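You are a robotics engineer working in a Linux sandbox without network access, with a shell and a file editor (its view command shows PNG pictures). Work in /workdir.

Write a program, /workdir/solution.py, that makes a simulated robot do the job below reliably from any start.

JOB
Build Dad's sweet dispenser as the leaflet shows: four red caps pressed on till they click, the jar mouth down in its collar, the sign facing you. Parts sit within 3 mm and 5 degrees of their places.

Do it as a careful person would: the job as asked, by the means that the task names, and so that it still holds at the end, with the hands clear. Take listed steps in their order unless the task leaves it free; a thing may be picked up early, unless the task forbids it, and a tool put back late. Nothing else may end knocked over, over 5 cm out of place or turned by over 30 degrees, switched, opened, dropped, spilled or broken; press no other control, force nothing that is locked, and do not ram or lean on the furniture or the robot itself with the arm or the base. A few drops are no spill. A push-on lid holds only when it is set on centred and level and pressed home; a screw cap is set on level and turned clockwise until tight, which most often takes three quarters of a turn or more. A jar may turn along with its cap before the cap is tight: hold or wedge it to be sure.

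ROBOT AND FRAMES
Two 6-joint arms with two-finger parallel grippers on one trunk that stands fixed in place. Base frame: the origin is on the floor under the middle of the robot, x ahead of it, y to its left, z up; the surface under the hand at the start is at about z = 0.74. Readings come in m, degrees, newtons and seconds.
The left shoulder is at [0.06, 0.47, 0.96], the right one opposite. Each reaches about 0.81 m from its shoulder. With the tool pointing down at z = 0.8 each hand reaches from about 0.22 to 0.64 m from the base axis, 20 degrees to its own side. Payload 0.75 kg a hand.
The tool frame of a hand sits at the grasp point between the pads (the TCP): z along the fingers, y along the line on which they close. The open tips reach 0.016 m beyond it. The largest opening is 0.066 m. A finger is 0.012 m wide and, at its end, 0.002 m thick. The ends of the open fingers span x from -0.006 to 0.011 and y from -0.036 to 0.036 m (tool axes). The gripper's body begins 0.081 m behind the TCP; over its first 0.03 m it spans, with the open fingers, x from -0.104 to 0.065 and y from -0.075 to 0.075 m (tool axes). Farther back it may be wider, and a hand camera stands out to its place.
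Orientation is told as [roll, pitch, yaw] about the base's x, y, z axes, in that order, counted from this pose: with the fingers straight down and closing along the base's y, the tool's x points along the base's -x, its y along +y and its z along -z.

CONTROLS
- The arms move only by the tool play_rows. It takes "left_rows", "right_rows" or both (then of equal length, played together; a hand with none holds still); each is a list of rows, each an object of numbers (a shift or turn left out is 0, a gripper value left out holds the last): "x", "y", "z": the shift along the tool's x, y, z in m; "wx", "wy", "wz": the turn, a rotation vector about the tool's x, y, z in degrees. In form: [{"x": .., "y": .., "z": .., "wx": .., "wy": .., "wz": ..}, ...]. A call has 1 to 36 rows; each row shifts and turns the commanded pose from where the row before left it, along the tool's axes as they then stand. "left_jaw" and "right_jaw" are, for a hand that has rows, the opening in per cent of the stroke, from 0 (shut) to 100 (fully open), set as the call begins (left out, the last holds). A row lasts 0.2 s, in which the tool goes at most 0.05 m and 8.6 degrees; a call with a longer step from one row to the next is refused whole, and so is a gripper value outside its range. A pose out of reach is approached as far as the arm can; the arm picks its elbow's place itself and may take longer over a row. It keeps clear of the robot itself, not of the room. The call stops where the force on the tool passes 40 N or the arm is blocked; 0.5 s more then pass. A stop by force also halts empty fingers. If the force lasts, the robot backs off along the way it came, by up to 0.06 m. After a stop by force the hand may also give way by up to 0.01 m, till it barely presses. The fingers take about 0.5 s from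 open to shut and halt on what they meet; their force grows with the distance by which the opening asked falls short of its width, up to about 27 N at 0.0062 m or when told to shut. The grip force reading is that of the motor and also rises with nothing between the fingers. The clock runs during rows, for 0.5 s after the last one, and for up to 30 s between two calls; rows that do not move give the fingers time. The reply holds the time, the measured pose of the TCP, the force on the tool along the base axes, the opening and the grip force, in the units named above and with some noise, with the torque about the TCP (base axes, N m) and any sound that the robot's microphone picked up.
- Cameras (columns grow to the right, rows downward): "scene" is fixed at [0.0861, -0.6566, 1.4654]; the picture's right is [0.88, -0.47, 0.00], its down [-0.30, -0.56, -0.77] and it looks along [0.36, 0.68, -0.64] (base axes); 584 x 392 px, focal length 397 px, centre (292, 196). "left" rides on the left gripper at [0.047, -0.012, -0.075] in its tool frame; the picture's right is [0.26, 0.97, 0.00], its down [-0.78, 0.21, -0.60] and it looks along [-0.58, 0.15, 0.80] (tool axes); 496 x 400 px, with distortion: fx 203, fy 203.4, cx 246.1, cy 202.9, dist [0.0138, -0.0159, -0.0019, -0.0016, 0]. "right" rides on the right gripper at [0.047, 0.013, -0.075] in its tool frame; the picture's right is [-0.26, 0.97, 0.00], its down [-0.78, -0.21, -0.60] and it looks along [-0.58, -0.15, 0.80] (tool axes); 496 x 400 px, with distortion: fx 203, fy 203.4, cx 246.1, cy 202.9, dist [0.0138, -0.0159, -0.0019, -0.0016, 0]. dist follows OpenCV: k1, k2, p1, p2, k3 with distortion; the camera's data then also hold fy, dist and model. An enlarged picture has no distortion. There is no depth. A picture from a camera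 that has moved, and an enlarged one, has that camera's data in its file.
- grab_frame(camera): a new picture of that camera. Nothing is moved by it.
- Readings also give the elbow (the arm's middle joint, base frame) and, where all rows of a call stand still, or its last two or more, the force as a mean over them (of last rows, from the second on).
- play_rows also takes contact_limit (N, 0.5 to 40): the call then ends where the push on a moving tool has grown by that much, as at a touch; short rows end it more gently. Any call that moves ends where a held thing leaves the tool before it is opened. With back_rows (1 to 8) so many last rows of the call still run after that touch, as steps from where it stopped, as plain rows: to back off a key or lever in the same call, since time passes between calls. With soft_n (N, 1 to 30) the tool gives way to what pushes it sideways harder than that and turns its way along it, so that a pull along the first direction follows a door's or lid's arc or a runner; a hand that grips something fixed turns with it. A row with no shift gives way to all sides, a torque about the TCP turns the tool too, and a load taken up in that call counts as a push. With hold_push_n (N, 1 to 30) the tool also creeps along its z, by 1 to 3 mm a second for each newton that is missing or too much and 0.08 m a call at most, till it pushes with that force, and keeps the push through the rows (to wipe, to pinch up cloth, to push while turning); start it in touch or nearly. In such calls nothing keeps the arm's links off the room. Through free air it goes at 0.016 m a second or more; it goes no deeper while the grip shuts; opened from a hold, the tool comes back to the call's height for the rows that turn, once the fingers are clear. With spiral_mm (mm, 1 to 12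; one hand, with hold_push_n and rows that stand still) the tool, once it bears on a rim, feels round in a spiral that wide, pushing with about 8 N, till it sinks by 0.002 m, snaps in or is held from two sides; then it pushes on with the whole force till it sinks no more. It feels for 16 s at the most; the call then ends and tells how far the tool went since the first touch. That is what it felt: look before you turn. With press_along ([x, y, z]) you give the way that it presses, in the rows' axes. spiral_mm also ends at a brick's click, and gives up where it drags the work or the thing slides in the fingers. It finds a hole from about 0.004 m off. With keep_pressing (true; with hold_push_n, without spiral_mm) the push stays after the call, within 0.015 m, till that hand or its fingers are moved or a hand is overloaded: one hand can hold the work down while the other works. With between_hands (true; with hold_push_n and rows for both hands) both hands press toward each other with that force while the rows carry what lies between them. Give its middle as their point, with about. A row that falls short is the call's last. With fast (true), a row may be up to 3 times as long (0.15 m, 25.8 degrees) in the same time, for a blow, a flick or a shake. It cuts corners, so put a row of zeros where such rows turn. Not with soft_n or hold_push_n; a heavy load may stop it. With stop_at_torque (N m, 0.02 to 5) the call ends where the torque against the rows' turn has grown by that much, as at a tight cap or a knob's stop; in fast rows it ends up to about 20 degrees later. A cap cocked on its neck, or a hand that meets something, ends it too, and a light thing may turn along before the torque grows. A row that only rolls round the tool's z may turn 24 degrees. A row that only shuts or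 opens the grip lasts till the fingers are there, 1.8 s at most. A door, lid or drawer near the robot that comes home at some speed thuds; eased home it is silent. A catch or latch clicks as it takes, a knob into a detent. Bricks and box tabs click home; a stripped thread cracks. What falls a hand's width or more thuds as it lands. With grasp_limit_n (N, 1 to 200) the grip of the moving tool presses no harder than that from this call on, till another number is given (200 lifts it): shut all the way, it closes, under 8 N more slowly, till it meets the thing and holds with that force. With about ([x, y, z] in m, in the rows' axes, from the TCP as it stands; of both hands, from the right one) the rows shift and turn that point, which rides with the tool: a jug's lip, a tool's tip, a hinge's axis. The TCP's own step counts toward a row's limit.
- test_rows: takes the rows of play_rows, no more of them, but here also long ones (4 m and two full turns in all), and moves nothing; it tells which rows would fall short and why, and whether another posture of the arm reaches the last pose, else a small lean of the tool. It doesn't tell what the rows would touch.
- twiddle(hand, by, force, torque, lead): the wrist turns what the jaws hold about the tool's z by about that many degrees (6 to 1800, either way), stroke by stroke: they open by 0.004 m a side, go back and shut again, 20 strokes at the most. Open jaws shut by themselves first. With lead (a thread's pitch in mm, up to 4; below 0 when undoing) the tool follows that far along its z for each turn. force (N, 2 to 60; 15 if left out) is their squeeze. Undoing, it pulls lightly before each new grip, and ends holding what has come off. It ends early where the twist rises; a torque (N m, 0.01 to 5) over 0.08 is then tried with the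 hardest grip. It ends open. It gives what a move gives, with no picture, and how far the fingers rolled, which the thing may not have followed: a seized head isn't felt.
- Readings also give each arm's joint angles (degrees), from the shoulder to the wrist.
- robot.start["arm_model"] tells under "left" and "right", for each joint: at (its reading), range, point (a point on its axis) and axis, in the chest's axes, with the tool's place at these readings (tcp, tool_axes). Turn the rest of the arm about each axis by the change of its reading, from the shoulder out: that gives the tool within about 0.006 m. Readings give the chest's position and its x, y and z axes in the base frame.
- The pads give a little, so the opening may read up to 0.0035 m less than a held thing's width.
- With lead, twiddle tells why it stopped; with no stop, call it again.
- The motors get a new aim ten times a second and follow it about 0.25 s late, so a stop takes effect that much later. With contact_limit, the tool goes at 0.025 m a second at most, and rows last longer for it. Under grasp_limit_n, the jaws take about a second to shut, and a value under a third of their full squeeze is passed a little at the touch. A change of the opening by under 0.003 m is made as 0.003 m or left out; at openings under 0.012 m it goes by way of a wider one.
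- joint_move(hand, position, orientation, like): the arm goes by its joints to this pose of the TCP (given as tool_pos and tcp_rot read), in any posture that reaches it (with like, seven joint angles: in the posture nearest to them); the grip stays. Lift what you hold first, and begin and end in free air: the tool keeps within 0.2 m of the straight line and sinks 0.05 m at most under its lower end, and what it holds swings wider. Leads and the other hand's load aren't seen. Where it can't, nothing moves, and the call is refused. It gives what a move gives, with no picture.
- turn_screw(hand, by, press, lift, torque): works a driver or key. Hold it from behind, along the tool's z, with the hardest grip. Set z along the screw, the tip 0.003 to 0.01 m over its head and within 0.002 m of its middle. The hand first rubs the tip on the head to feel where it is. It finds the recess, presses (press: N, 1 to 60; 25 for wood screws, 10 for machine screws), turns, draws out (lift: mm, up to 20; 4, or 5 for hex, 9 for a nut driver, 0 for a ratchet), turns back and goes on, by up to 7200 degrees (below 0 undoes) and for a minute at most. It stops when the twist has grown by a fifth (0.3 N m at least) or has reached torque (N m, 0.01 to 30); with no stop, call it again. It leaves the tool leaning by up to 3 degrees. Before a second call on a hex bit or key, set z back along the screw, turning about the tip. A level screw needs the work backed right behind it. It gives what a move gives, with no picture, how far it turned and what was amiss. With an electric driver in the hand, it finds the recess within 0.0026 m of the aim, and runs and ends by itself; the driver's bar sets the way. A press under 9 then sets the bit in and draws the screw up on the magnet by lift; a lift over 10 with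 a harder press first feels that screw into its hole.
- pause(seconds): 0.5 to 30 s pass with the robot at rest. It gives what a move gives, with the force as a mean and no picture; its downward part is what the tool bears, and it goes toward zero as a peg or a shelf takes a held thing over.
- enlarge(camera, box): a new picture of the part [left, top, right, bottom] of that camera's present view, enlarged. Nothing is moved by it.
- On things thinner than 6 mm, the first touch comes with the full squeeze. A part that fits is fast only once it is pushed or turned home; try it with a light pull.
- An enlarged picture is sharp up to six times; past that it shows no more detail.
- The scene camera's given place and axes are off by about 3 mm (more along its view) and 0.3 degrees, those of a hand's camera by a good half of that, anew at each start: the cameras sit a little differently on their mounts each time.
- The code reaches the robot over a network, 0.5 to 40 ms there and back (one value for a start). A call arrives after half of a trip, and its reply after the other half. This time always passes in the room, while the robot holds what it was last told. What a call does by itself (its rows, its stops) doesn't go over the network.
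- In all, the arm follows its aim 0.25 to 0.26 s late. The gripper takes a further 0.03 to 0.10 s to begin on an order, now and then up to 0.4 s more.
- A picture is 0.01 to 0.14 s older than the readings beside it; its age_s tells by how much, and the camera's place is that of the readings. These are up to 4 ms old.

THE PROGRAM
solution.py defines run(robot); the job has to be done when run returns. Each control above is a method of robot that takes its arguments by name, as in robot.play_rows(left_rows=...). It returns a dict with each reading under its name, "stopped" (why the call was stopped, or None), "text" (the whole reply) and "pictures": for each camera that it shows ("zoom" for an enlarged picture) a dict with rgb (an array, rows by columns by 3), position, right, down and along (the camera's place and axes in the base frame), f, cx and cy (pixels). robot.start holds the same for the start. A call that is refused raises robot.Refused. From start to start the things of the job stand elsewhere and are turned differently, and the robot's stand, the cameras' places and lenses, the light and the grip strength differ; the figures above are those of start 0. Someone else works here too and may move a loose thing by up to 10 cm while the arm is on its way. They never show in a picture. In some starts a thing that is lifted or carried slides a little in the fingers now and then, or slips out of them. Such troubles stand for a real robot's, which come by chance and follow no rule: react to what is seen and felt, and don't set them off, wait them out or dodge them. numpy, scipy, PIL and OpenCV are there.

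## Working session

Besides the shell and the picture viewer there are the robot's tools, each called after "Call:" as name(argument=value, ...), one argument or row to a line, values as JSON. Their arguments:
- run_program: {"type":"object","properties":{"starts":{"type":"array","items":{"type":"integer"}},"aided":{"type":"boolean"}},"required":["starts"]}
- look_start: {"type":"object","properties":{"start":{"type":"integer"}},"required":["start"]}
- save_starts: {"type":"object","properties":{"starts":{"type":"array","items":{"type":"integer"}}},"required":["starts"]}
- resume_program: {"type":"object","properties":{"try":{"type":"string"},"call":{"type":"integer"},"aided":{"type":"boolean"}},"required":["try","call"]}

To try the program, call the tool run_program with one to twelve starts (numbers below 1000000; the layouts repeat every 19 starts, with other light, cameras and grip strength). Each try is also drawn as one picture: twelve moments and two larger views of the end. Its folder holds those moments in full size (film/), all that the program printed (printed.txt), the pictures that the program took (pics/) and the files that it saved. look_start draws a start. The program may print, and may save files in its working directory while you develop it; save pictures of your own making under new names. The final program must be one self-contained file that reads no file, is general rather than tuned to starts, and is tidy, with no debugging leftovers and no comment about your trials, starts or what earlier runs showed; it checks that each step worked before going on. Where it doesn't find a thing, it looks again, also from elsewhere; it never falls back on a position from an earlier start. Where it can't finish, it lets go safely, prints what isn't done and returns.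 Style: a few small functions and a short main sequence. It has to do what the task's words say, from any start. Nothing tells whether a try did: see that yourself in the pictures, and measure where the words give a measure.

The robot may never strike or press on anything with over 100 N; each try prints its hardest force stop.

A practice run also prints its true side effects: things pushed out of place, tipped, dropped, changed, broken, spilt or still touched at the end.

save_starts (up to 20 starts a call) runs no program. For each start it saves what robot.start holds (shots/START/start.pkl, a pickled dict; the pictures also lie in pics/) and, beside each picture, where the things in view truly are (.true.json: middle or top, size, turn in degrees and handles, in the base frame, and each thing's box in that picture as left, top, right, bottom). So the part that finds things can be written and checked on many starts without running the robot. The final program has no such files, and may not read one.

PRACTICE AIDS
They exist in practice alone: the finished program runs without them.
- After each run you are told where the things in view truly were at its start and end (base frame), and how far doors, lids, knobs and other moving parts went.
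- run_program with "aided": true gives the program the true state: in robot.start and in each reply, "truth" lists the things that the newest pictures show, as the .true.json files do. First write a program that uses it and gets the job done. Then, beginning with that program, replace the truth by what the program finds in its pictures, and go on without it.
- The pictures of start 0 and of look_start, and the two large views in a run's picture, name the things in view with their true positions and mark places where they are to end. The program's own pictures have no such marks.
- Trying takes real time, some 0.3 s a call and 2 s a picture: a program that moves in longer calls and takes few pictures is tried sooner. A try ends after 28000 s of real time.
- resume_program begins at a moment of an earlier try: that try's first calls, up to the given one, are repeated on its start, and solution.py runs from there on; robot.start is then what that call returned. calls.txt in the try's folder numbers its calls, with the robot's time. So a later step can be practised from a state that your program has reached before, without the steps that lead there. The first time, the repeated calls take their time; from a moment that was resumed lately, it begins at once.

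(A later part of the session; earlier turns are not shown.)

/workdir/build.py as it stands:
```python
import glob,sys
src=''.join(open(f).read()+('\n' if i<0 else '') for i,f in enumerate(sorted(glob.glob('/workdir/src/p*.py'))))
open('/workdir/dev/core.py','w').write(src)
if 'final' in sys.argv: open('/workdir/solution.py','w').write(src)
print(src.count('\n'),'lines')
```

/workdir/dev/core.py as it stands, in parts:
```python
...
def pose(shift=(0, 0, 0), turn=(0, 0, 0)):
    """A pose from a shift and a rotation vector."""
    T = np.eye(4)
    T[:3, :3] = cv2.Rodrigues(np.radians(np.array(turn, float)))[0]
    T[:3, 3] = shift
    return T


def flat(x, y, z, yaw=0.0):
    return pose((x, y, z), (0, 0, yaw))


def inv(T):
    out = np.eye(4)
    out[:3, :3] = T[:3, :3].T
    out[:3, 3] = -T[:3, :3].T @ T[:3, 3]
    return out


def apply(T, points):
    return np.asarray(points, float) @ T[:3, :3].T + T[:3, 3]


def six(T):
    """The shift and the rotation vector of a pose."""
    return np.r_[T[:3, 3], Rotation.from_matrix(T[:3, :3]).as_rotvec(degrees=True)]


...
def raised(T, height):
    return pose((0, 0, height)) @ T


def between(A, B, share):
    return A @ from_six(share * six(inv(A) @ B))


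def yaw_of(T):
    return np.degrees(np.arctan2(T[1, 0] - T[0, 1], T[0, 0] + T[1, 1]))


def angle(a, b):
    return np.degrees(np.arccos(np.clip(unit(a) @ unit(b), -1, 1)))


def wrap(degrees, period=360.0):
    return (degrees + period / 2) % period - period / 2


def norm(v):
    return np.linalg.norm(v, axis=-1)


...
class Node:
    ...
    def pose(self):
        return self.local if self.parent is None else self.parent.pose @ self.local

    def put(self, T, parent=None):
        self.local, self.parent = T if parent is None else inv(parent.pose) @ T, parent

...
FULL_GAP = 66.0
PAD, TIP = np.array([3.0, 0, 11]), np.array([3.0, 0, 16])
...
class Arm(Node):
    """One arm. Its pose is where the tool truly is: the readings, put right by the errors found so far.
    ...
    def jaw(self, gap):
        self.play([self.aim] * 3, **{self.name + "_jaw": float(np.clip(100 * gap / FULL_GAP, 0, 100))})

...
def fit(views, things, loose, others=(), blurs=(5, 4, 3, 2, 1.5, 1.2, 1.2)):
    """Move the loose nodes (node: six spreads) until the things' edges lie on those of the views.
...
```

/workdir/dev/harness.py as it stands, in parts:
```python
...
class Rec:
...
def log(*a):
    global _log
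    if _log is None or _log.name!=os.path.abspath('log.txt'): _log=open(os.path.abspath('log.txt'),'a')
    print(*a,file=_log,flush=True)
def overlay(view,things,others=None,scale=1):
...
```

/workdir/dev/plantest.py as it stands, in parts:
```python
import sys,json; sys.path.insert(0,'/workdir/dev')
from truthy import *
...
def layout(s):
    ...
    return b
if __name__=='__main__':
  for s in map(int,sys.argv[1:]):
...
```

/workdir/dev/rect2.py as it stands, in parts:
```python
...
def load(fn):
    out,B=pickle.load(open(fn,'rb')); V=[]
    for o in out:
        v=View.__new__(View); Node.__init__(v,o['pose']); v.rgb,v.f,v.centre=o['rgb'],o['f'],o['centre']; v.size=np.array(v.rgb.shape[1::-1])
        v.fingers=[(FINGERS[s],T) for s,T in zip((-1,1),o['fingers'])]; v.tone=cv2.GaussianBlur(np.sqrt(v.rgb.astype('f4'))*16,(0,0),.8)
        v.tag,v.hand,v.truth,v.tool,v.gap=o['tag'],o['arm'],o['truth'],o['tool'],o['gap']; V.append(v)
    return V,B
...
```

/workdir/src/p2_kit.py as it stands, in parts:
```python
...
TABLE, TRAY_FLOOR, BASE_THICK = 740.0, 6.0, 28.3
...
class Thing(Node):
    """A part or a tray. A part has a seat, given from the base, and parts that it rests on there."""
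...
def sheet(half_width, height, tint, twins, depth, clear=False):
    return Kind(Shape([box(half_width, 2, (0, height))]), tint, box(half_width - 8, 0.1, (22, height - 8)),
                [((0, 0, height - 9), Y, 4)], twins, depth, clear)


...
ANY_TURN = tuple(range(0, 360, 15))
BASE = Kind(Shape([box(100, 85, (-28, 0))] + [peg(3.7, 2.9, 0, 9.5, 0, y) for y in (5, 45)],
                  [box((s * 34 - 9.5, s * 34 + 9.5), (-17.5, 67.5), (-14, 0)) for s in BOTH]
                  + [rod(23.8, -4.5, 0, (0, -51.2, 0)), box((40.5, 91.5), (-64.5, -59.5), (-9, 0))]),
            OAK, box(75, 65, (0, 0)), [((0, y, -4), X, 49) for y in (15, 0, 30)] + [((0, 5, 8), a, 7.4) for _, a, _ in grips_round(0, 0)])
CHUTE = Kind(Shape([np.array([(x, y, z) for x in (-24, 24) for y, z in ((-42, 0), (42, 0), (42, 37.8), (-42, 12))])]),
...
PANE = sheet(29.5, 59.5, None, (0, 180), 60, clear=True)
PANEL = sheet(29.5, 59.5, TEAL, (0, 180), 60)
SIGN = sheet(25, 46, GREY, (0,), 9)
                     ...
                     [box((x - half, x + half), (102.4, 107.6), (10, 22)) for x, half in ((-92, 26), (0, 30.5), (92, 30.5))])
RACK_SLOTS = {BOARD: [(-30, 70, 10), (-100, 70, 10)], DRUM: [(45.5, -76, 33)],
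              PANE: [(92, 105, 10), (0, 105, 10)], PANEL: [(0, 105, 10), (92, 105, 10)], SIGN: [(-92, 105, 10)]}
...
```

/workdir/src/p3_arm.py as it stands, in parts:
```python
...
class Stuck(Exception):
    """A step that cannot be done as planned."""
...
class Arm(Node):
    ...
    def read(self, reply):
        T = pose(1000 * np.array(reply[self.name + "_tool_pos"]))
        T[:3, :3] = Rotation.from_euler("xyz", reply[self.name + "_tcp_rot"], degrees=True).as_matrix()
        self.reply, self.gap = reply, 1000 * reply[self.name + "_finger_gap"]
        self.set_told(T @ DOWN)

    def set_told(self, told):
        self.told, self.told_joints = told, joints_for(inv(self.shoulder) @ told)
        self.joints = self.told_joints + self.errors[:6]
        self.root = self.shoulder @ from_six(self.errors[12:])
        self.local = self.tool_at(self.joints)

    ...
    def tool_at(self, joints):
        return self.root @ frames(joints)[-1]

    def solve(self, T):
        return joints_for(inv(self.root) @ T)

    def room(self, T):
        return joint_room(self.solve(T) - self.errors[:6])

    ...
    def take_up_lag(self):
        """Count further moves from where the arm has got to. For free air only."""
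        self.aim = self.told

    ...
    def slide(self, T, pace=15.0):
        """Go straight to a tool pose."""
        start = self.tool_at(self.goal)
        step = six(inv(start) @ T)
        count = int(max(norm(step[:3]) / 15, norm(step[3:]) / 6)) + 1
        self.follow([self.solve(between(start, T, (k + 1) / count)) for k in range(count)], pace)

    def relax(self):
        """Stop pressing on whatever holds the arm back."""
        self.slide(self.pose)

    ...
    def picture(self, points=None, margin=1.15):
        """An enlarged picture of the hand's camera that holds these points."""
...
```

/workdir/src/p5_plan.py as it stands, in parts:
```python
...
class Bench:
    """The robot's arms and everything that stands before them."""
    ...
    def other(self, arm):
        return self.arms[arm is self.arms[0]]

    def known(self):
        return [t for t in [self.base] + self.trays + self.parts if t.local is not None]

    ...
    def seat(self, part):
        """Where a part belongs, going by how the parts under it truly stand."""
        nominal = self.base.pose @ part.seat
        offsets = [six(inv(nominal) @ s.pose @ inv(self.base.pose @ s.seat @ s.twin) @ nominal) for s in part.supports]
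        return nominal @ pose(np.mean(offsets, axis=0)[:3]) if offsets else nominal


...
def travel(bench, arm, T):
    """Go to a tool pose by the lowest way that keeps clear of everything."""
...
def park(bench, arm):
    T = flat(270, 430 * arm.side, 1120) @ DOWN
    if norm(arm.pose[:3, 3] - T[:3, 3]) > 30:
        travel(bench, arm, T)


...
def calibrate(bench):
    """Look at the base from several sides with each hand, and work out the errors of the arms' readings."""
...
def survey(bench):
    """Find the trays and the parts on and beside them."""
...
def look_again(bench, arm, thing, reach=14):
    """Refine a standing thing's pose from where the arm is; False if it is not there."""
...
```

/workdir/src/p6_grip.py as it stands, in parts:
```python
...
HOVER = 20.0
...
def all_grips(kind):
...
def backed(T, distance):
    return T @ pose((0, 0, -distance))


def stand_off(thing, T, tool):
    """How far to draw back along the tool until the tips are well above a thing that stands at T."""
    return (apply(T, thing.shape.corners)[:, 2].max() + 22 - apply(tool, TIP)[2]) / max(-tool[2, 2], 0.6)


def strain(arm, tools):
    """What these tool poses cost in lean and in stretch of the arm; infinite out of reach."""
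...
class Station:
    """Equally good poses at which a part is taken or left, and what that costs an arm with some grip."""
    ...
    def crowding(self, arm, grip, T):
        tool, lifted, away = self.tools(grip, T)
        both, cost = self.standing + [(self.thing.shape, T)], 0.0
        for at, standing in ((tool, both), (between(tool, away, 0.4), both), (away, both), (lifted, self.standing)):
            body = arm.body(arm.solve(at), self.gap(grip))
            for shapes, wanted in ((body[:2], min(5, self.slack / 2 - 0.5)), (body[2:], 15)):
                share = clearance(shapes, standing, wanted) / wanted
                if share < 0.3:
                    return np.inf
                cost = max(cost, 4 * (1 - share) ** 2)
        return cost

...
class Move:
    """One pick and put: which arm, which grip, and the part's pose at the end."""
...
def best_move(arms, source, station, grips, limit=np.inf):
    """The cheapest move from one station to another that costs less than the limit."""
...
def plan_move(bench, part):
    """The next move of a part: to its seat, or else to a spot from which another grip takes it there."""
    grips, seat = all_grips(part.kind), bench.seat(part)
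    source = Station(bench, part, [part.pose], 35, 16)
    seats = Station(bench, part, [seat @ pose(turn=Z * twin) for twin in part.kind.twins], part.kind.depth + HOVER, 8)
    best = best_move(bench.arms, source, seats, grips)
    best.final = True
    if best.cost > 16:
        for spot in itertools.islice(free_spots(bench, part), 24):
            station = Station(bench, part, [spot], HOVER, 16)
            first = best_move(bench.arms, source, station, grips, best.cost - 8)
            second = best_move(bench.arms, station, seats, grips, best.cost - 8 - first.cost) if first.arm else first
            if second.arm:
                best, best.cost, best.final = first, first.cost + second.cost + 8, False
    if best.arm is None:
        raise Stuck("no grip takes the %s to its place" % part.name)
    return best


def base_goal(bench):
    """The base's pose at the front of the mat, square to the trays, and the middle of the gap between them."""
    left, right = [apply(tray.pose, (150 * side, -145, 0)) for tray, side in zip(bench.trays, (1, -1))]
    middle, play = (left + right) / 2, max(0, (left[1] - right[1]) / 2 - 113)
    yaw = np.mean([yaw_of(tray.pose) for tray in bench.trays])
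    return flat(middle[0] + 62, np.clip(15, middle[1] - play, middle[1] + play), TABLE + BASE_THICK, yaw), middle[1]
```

```bash
cd /workdir/src; python3 - <<'E'
s=open('p2_kit.py').read()
s=s.replace("[((0, 0, height - 9), Y, 4)]","[((x, 0, height - 9), Y, 4) for x in (0, -11, 11)]")
s=s.replace("BOARD: [(-30, 70, 10), (-100, 70, 10)]","BOARD: [(-100, 70, 10), (-30, 70, 10)]")
s=s.replace("[((0, 5, 8), a, 7.4) for","[((0, 5, 9.5), a, 7.4) for")
open('p2_kit.py','w').write(s)
s=open('p6_grip.py').read()
s=s.replace('''        for at, standing in ((tool, both), (between(tool, away, 0.4), both), (away, both), (lifted, self.standing)):
            body = arm.body(arm.solve(at), self.gap(grip))
''','''        for at, standing in ((tool, both), (between(tool, away, 0.4), both), (away, both), (lifted, self.standing)):
            body = arm.body(arm.solve(at), FULL_GAP if at is away else self.gap(grip))
''')
s=s.replace("    if best.cost > 16:\n","    if best.cost > 16 and part.kind not in (PANE, PANEL, SIGN):\n")
open('p6_grip.py','w').write(s)
E
cat > p7_job.py <<'E'

# ------------------------------------------------------------------------------------ handling

IN_HAND = (3, 1, 3, 1.2, 3, 1.2)
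IN_SEAT = (0.4, 0.4, 0.1, 0.3, 0.3, 0.3)
AT_REST = (2, 2, 1.5, 0.3, 0.3, 0.5)


def note(*words):
    pass


def short_of(arm):
    """How far the tool is from where the last command would leave it."""
    return arm.pose[:3, 3] - arm.tool_at(arm.goal)[:3, 3]


def draw_back(arm, distance):
    arm.slide(backed(arm.pose, distance), 25)
    arm.take_up_lag()


def reach_in(arm, tool, away):
    """Go down the tool's axis to a pose, correcting on the way; draws back if something is in the way."""
    for distance in (max(away / 2, 16), 7, 0):
        arm.slide(backed(tool, distance))
        if short_of(arm)[2] > 7:
            draw_back(arm, away - distance + 10)
            raise Stuck("something is in the way of the %s hand" % arm.name)
        if distance:
            arm.take_up_lag()


def grasp(bench, arm, thing, grip, gap):
    """Look at a thing from close by, and close the fingers on it."""
    planned, tool = thing.pose, thing.pose @ grip.tool
    away = stand_off(thing, planned, tool)
    park(bench, bench.other(arm))
    if arm.gap < FULL_GAP - 3:
        arm.jaw(FULL_GAP)
    travel(bench, arm, backed(tool, away))
    if not look_again(bench, arm, thing):
        raise Lost(thing)
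    if norm(thing.corners - apply(planned, thing.shape.corners)).max() > 9:
        raise Stuck("the %s does not stand as planned" % thing.name)
    if gap < FULL_GAP:
        arm.jaw(gap)
    reach_in(arm, thing.pose @ grip.tool, away)
    note("grasp", thing.name, six(inv(thing.pose @ grip.tool) @ arm.pose))
    arm.jaw(0)
    note(" gap", arm.gap, grip.width, short_of(arm))
    if not grip.width - 3.7 < arm.gap < grip.width + 3:
        arm.jaw(gap)
        draw_back(arm, away)
        raise Stuck("the fingers missed the %s" % thing.name)


def pick(bench, arm, part, grip):
    grasp(bench, arm, part, grip, min(FULL_GAP, grip.width + 16))
    arm.hold.local, arm.load = pose(PAD), part
    off_centre = apply(inv(arm.pose) @ part.pose @ grip.tool, PAD)[1]
    part.put(pose(-off_centre * arm.pose[:3, 1]) @ part.pose, arm.hold)
    arm.slide(raised(arm.pose, 35))


def watch(bench, arm, target):
    """Refine the pose of the part in the hand, and of the dispenser, from one picture of both."""
    part, built = arm.load, bench.built()
    view = arm.picture(np.vstack([part.corners, apply(target, part.shape.corners * [1.3, 1.3, 1])]))
    loose = {arm.hold: IN_HAND, bench.base: AT_REST, **{s: IN_SEAT for s in part.supports}}
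    before = part.pose, bench.base.pose
    agreement = fit([view], [part] + built, loose, bench.known())
    note(" watch", np.array(list(agreement.values())) * 10, six(inv(before[0]) @ part.pose), six(inv(before[1]) @ bench.base.pose))
    return agreement


def lower(arm, target, height):
    """Bring the held part to a height over its target; gives where it is then, seen from the target."""
    arm.slide(raised(target, height) @ inv(arm.carried), 8)
    off = six(inv(target) @ arm.load.pose)
    note("  lower %.1f" % height, off)
    return off


def insert(bench, arm, part, twin):
    """Line the held part up over its seat and lower it in; where it lands on the rim, lift it and try again."""
    depth = part.kind.depth
    travel(bench, arm, raised(bench.seat(part) @ twin, depth + HOVER) @ inv(arm.carried))
    watch(bench, arm, bench.seat(part) @ twin)
    for _ in range(8):
        for height in (13, 8, 4):
            arm.take_up_lag()
            lower(arm, bench.seat(part) @ twin, depth + height)
        watch(bench, arm, bench.seat(part) @ twin)
        target = bench.seat(part) @ twin
        arm.take_up_lag()
        lower(arm, target, depth + 1.5)
        arm.take_up_lag()
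        for height in np.r_[np.arange(depth - 4, 0, -8), -3]:
            reached = lower(arm, target, height)[2]
            if reached > max(height, 0) + 3:
                break
        else:
            return
        lower(arm, target, depth + 18)
    raise Stuck("the %s does not go in" % part.name)


def set_down(bench, arm, target):
    """Put the held part down on a free spot."""
    travel(bench, arm, raised(target, HOVER) @ inv(arm.carried))
    watch(bench, arm, target)
    for height in (10, 4, -3):
        arm.take_up_lag()
        lower(arm, target, height)


def release(bench, arm, slack, parent):
    """Let go of the part where it is, and draw back."""
    part = arm.load
    arm.relax()
    part.put(part.pose, parent)
    arm.load = None
    arm.jaw(arm.gap + slack)
    draw_back(arm, stand_off(part, part.pose, arm.pose))


def misplacement(bench, part):
    """How far a part is from its seat: mm and degrees."""
    off = inv(bench.base.pose @ part.seat @ part.twin) @ part.pose
    turn = angle(off[:3, 2], Z) if part.kind.twins is ANY_TURN else norm(six(off)[3:])
    return norm(apply(off, part.shape.middle) - part.shape.middle), turn


def inspect(bench, arm, part):
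    """Look how a part that was let go of sits in the dispenser."""
    arm.jaw(FULL_GAP)
    view = arm.picture(apply(part.pose, part.shape.corners * [1.3, 1.3, 1]), 1.3)
    agreement = fit([view], bench.built(), {bench.base: AT_REST, part: (1.5, 1.5, 2, 2, 2, 2)}, bench.known())
    note("inspect", part.name, np.array(list(agreement.values())) * 10, six(inv(bench.base.pose @ part.seat @ part.twin) @ part.pose))
    return agreement[part]


class Lost(Stuck):
    def __init__(self, thing):
        super().__init__("the %s is not where it was" % thing.name)
        self.thing = thing


def install(bench, part):
    for _ in range(3):
        move = plan_move(bench, part)
        note("plan", part.name, move.arm.name, move.final, "%.1f" % move.cost, six(move.grip.tool))
        twin = inv(bench.seat(part)) @ move.target
        pick(bench, move.arm, part, move.grip)
        if move.final:
            insert(bench, move.arm, part, twin)
            release(bench, move.arm, 8, bench.base)
            inspect(bench, move.arm, part)
            return
        set_down(bench, move.arm, move.target)
        release(bench, move.arm, 16, None)


# ------------------------------------------------------------------------------------ the base


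def plan_drag(bench, target):
    """The move that takes the base as far as may be towards a pose. Only the land between the mortises turns it."""
    base = bench.base
    for share in (1, 0.7, 0.4, 0.2):
        end, best = between(base.pose, target, share), Move(np.inf)
        grips = [g for g in all_grips(BASE) if g.width > 20 or abs(yaw_of(inv(base.pose) @ end)) < 4]
        for arm in bench.arms:
            smooth = [g for g in grips if all(strain(arm, [between(base.pose, end, s) @ g.tool for s in (a, a + 0.34)]) < np.inf
                                              for a in (0, 0.33, 0.66))]
            for grip in smooth:
                grip.rank = 0 if grip.width > 20 else 10
            move = best_move([arm], Station(bench, base, [base.pose], 0, 12), Station(bench, base, [end], 0, 12), smooth, best.cost)
            best = move if move.arm else best
        if best.arm:
            return best
    raise Stuck("the base is out of reach")


def drag(bench, move):
    """Grip the base and slide it to a pose, watching it all the way."""
    arm, base, gap = move.arm, bench.base, move.grip.width + 12
    grasp(bench, arm, base, move.grip, gap)
    command = move.target @ inv(base.pose) @ arm.pose
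    for _ in range(6):
        before = arm.pose
        arm.slide(command, 8)
        guess = arm.pose @ inv(before) @ base.pose
        base.put(flat(*guess[:2, 3], TABLE + BASE_THICK, yaw_of(guess)))
        seen = look_again(bench, arm, base, 21)
        off = move.target @ inv(base.pose)
        turn = yaw_of(off) if move.grip.width > 20 else 0
        miss = (move.target - base.pose)[:3, 3] * [1, 1, 0]
        note(" drag", seen, six(base.pose), miss, turn, short_of(arm), arm.gap)
        if not seen or norm(miss) < 5 and abs(turn) < 2.5:
            break
        command = pose(command[:3, 3] + 0.8 * miss, Z * 0.9 * turn) @ pose(-command[:3, 3]) @ command
        if norm(command[:3, 3] - arm.pose[:3, 3]) > 60 or arm.room(command) < 0:
            break
    arm.relax()
    arm.jaw(gap)
    draw_back(arm, 60)
    arm.jaw(FULL_GAP)
    if not look_again(bench, arm, base):
        raise Lost(base)


def bring_base(bench):
    """Slide the base to the front of the mat, where both hands reach it, with its front to the robot."""
    for _ in range(8):
        goal, middle = base_goal(bench)
        (x, y), turn = bench.base.pose[:2, 3], wrap(yaw_of(goal) - yaw_of(bench.base.pose))
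        if norm(goal[:2, 3] - (x, y)) < 14 and abs(turn) < 5:
            return
        if abs(turn) > 20:
            centred = abs(y - middle) < 8 and x < goal[0, 3] + 40
            goal = flat(goal[0, 3] + 10, middle, goal[2, 3], yaw_of(bench.base.pose) + centred * np.clip(turn, -100, 100))
        move = plan_drag(bench, goal)
        note("plan drag", move.arm.name, move.cost, move.grip.width, six(move.grip.tool), six(move.target))
        drag(bench, move)
    raise Stuck("the base does not get to its place")
E
cd ..; python3 build.py; cat >> dev/harness.py <<'E'
# ---- logging of notes, views, checkpoints
VIEWS=[]; CUR={}
def install_hooks(R,b,keep=True):
    os.makedirs('v',exist_ok=True); CUR.update(R=R,b=b,view=None)
    def flush():
        v=CUR['view']
        if v is not None:
            CUR['view']=None; ts=[]
            for t in b.known():
                n=Thing(t.name,t.kind); n.put(CUR['poses'].get(t.name,t.pose)); ts.append(n)
            cv2.imwrite('v/%03d.jpg'%v.n,np.hstack([np.clip(255*(v.rgb/255.)**.8,0,255).astype('u1'),overlay(v,ts)])[...,::-1],[1,92])
            if keep: pickle.dump(dict(tag=str(v.n),arm=v.hand,rgb=v.rgb,f=v.f,centre=v.centre,pose=v.pose,fingers=[T for _,T in v.fingers],truth=v.truth,tool=v.tool,gap=v.gap,prior=v.prior,post={t.name:t.pose for t in ts},load=v.load),open('v/%03d.pkl'%v.n,'wb'))
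    CUR['flush']=flush; CUR['poses']={}
    if not hasattr(Arm,'_pic'): Arm._pic,Arm._play=Arm.picture,Arm.play
    def pic(a,*x,**k):
        flush(); v=Arm._pic(a,*x,**k); v.n,v.hand,v.truth,v.tool,v.gap=R.n,a.name,R.truth,a.pose,a.gap; v.prior={t.name:t.pose for t in b.known()}; v.load=a.load and a.load.name; CUR['view']=v; return v
    def play(a,*x,**k):
        flush(); Arm._play(a,*x,**k)
        extra=[l for l in a.reply['text'].split('\n') if not l.startswith(('time','left','right','chest'))]
        if any(extra): log('#%d TEXT'%R.n,*extra)
    Arm.picture,Arm.play=pic,play
    core.note=lambda *a:log('#%d'%R.n,*[np.round(x,1) if isinstance(x,(float,np.floating)) else x for x in a])
def save_state(tag):
    R,b=CUR['R'],CUR['b']; CUR['flush'](); nodes=[b.base]+b.trays+b.parts+b.arms+[a.hold for a in b.arms]
    st=dict(n=R.n,nodes=[(n.local,nodes.index(n.parent) if n.parent else None) for n in nodes],arms=[(a.errors,a.aim,a.mount,{k:v for k,v in a.lens.items()},nodes.index(a.load) if a.load else None,a.told,a.gap) for a in b.arms])
    pickle.dump(st,open('state_%s.pkl'%tag,'wb')); log('== state',tag,'call',R.n,'time',b.arms[0].reply['time'],b.arms[1].reply['time'],'cpu %.0f'%time.process_time())
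def load_state(R,fn,start):
    st=pickle.load(open(fn,'rb')); R.n=st['n']; real=R.start; R.start=pickle.load(open(f'/workdir/shots/{start%19}/start.pkl','rb')); b=Bench(R); R.start=real
    nodes=[b.base]+b.trays+b.parts+b.arms+[a.hold for a in b.arms]
    for n,(l,p) in zip(nodes,st['nodes']): n.local,n.parent=l,None if p is None else nodes[p]
    for a,(e,aim,m,lens,ld,told,gap) in zip(b.arms,st['arms']):
        a.errors,a.aim,a.mount,a.lens,a.load,a.gap=e,aim,m,lens,None if ld is None else nodes[ld],gap; a.set_told(told)
        if 'left_tool_pos' in real: a.read(real)
    return b
E
cat > solution.py <<'E'
import sys; sys.path.insert(0,'/workdir/dev')
from harness import *
def run(robot):
    R=Rec(robot); b=Bench(R); install_hooks(R,b)
    try:
        log(calibrate(b)); [log(a.errors) for a in b.arms]; survey(b)
        for t in [b.base]+b.trays+b.parts: log(t.name,None if t.local is None else six(t.pose))
        save_state('survey'); bring_base(b); save_state('base')
        for k,p in enumerate(b.parts[:7]): install(b,p); save_state(str(k))
    except Exception as e: log(traceback.format_exc()[-700:]); print(repr(e))
    CUR['flush']()
E
cat > dev/dry2.py <<'E'
# oracle run: perfect arm, vision replaced by no-ops; catches crashes and planning failures
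import sys; sys.path.insert(0,'/workdir/dev')
from plantest import *
def oracle(s):
    b=layout(s); F=b.arms[0].robot
    core.fit=lambda views,things,loose,others=(),**k:{t:.9 for t in things}
    core.rank_poses=lambda *a,**k:[]
    j=Arm.jaw
    g0=core.grasp
    def grasp(bench,arm,thing,grip,gap): F.w=grip.width; return g0(bench,arm,thing,grip,gap)
    if not hasattr(core,'_g'): core._g=g0
    g0=core._g; core.grasp=grasp; pr=F.play_rows
    def play(**k):
        for h in('left','right'):
            if k.get(h+'_jaw')==0: F.r[h+'_finger_gap']=F.w/1000; del k[h+'_jaw']
        return pr(**k)
    F.play_rows=play
    return b
if __name__=='__main__':
  for s in map(int,sys.argv[1:]):
    b=oracle(s); t0=time.time(); out=[]
    core.note=lambda *a:out.append('%s:%s/%.0f/%.0f'%('drag',a[1][0],a[2],a[3])) if a[0]=='plan drag' else None
    try:
        for a in b.arms: park(b,a)
        bring_base(b)
        for p in b.parts:
            if p.local is None: p.put(b.base.pose@p.seat,b.base)
            else: install(b,p)
    except Stuck as e: out.append(repr(e)+traceback.format_exc().split('\n')[-8 ].strip()[-40:])
    print(s,*out,b.arms[0].robot.calls,'calls %.0fs'%(time.time()-t0),flush=True)
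E
cd /tmp; (python3 /workdir/dev/dry2.py 1 5 6 17 9 11 > /tmp/a.txt 2>&1 &  python3 /workdir/dev/dry2.py 10 8 18 14 15 0; wait; cat /tmp/a.txt)
```

```text
1344 lines
10 drag:r/13/49 Stuck('no grip takes the cap 2 to its place')else: install(b,p) 231 calls 52s
8 drag:l/0/49 Stuck('no clear way for the left arm')~~~~~~^^^^^^^^^^^^^^^^^^^^^^^^^^^^^ 241 calls 11s
18 drag:l/5/49 drag:r/0/49 drag:r/0/49 Stuck('no grip takes the chute to its place')else: install(b,p) 36 calls 3s
14 drag:r/0/49 drag:r/0/49 drag:r/0/49 Stuck('no clear way for the left arm')~~~~~~^^^^^^^^^^^^^^^^^^^^^^^^^^^^^ 280 calls 15s
15 drag:l/2/49 drag:l/1/49 drag:l/0/49 Stuck('no grip takes the cap 2 to its place')else: install(b,p) 214 calls 39s
0 drag:l/6/49 Stuck('no grip takes the cap 2 to its place')else: install(b,p) 193 calls 35s
1 drag:l/12/49 Stuck('no grip takes the chute to its place')else: install(b,p) 13 calls 3s
5 drag:r/0/49 Stuck('no grip takes the chute to its place')else: install(b,p) 13 calls 1s
6 drag:l/0/49 Stuck('no grip takes the chute to its place')else: install(b,p) 13 calls 3s
17 drag:r/2/49 Stuck('no grip takes the chute to its place')else: install(b,p) 13 calls 2s
9 drag:r/0/49 drag:r/0/49 drag:r/0/49 Stuck('no clear way for the right arm')~~~~~~^^^^^^^^^^^^^^^^^^^^^^^^^^^^^ 77 calls 4s
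11 drag:r/1/49 drag:r/0/49 drag:r/0/49 drag:r/0/49 Stuck('no clear way for the left arm')~~~~~~^^^^^^^^^^^^^^^^^^^^^^^^^^^^^ 292 calls 15s
```

```bash
cd /workdir && ls -la . src dev && wc -l src/*
```

```text
.:
total 52
drwxr-xr-x  8 agent agent 4096 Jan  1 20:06 .
drwxr-xr-x 22 root  root  4096 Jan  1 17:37 ..
-rw-r--r--  1 agent agent  271 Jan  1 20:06 build.py
drwxr-xr-x  3 agent agent 4096 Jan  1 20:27 dev
-rw-r--r--  1 agent agent  633 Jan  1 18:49 mont.py
drwxr-xr-x  2 agent agent 4096 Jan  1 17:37 pics
drwxr-xr-x 24 agent agent 4096 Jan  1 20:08 runs
drwxr-xr-x 21 agent agent 4096 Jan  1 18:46 shots
-rw-r--r--  1 agent agent  545 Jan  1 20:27 solution.py
drwxr-xr-x  2 agent agent 4096 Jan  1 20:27 src
drwxr-xr-x  3 agent agent 4096 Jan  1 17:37 start0

dev:
total 152
drwxr-xr-x 3 agent agent  4096 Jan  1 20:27 .
drwxr-xr-x 8 agent agent  4096 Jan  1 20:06 ..
drwxr-xr-x 2 agent agent  4096 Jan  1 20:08 __pycache__
-rw-r--r-- 1 agent agent 62539 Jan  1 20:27 core.py
-rw-r--r-- 1 agent agent  1444 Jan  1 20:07 dry.py
-rw-r--r-- 1 agent agent  1310 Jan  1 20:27 dry2.py
-rw-r--r-- 1 agent agent  1845 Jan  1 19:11 errfit.py
-rw-r--r-- 1 agent agent  4231 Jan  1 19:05 fitdims.py
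-rw-r--r-- 1 agent agent  2300 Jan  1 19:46 fitfinger.py
-rw-r--r-- 1 agent agent  1661 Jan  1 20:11 fitpar.py
-rw-r--r-- 1 agent agent  8110 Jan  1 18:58 geo.py
-rw-r--r-- 1 agent agent  3854 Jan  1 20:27 harness.py
-rw-r--r-- 1 agent agent  2081 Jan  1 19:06 kin.py
-rw-r--r-- 1 agent agent  2232 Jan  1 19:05 models0.py
-rw-r--r-- 1 agent agent  1516 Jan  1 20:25 plantest.py
-rw-r--r-- 1 agent agent   908 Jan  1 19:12 plot.py
-rw-r--r-- 1 agent agent  1599 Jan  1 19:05 rect.py
-rw-r--r-- 1 agent agent  1384 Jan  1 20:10 rect2.py
-rw-r--r-- 1 agent agent  2914 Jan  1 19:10 sysid.py
-rw-r--r-- 1 agent agent  1636 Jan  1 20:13 truthy.py
-rw-r--r-- 1 agent agent  1238 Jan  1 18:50 util.py

src:
total 84
drwxr-xr-x 2 agent agent  4096 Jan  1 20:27 .
drwxr-xr-x 8 agent agent  4096 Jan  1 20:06 ..
-rw-r--r-- 1 agent agent  8159 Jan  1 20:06 p1_geo.py
-rw-r--r-- 1 agent agent  6848 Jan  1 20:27 p2_kit.py
-rw-r--r-- 1 agent agent  8292 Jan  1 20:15 p3_arm.py
-rw-r--r-- 1 agent agent  9272 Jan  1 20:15 p4_see.py
-rw-r--r-- 1 agent agent 13489 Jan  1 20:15 p5_plan.py
-rw-r--r-- 1 agent agent  7282 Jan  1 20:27 p6_grip.py
-rw-r--r-- 1 agent agent  9197 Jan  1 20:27 p7_job.py
  217 src/p1_geo.py
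  118 src/p2_kit.py
  188 src/p3_arm.py
  170 src/p4_see.py
  270 src/p5_plan.py
  154 src/p6_grip.py
  227 src/p7_job.py
 1344 total
```

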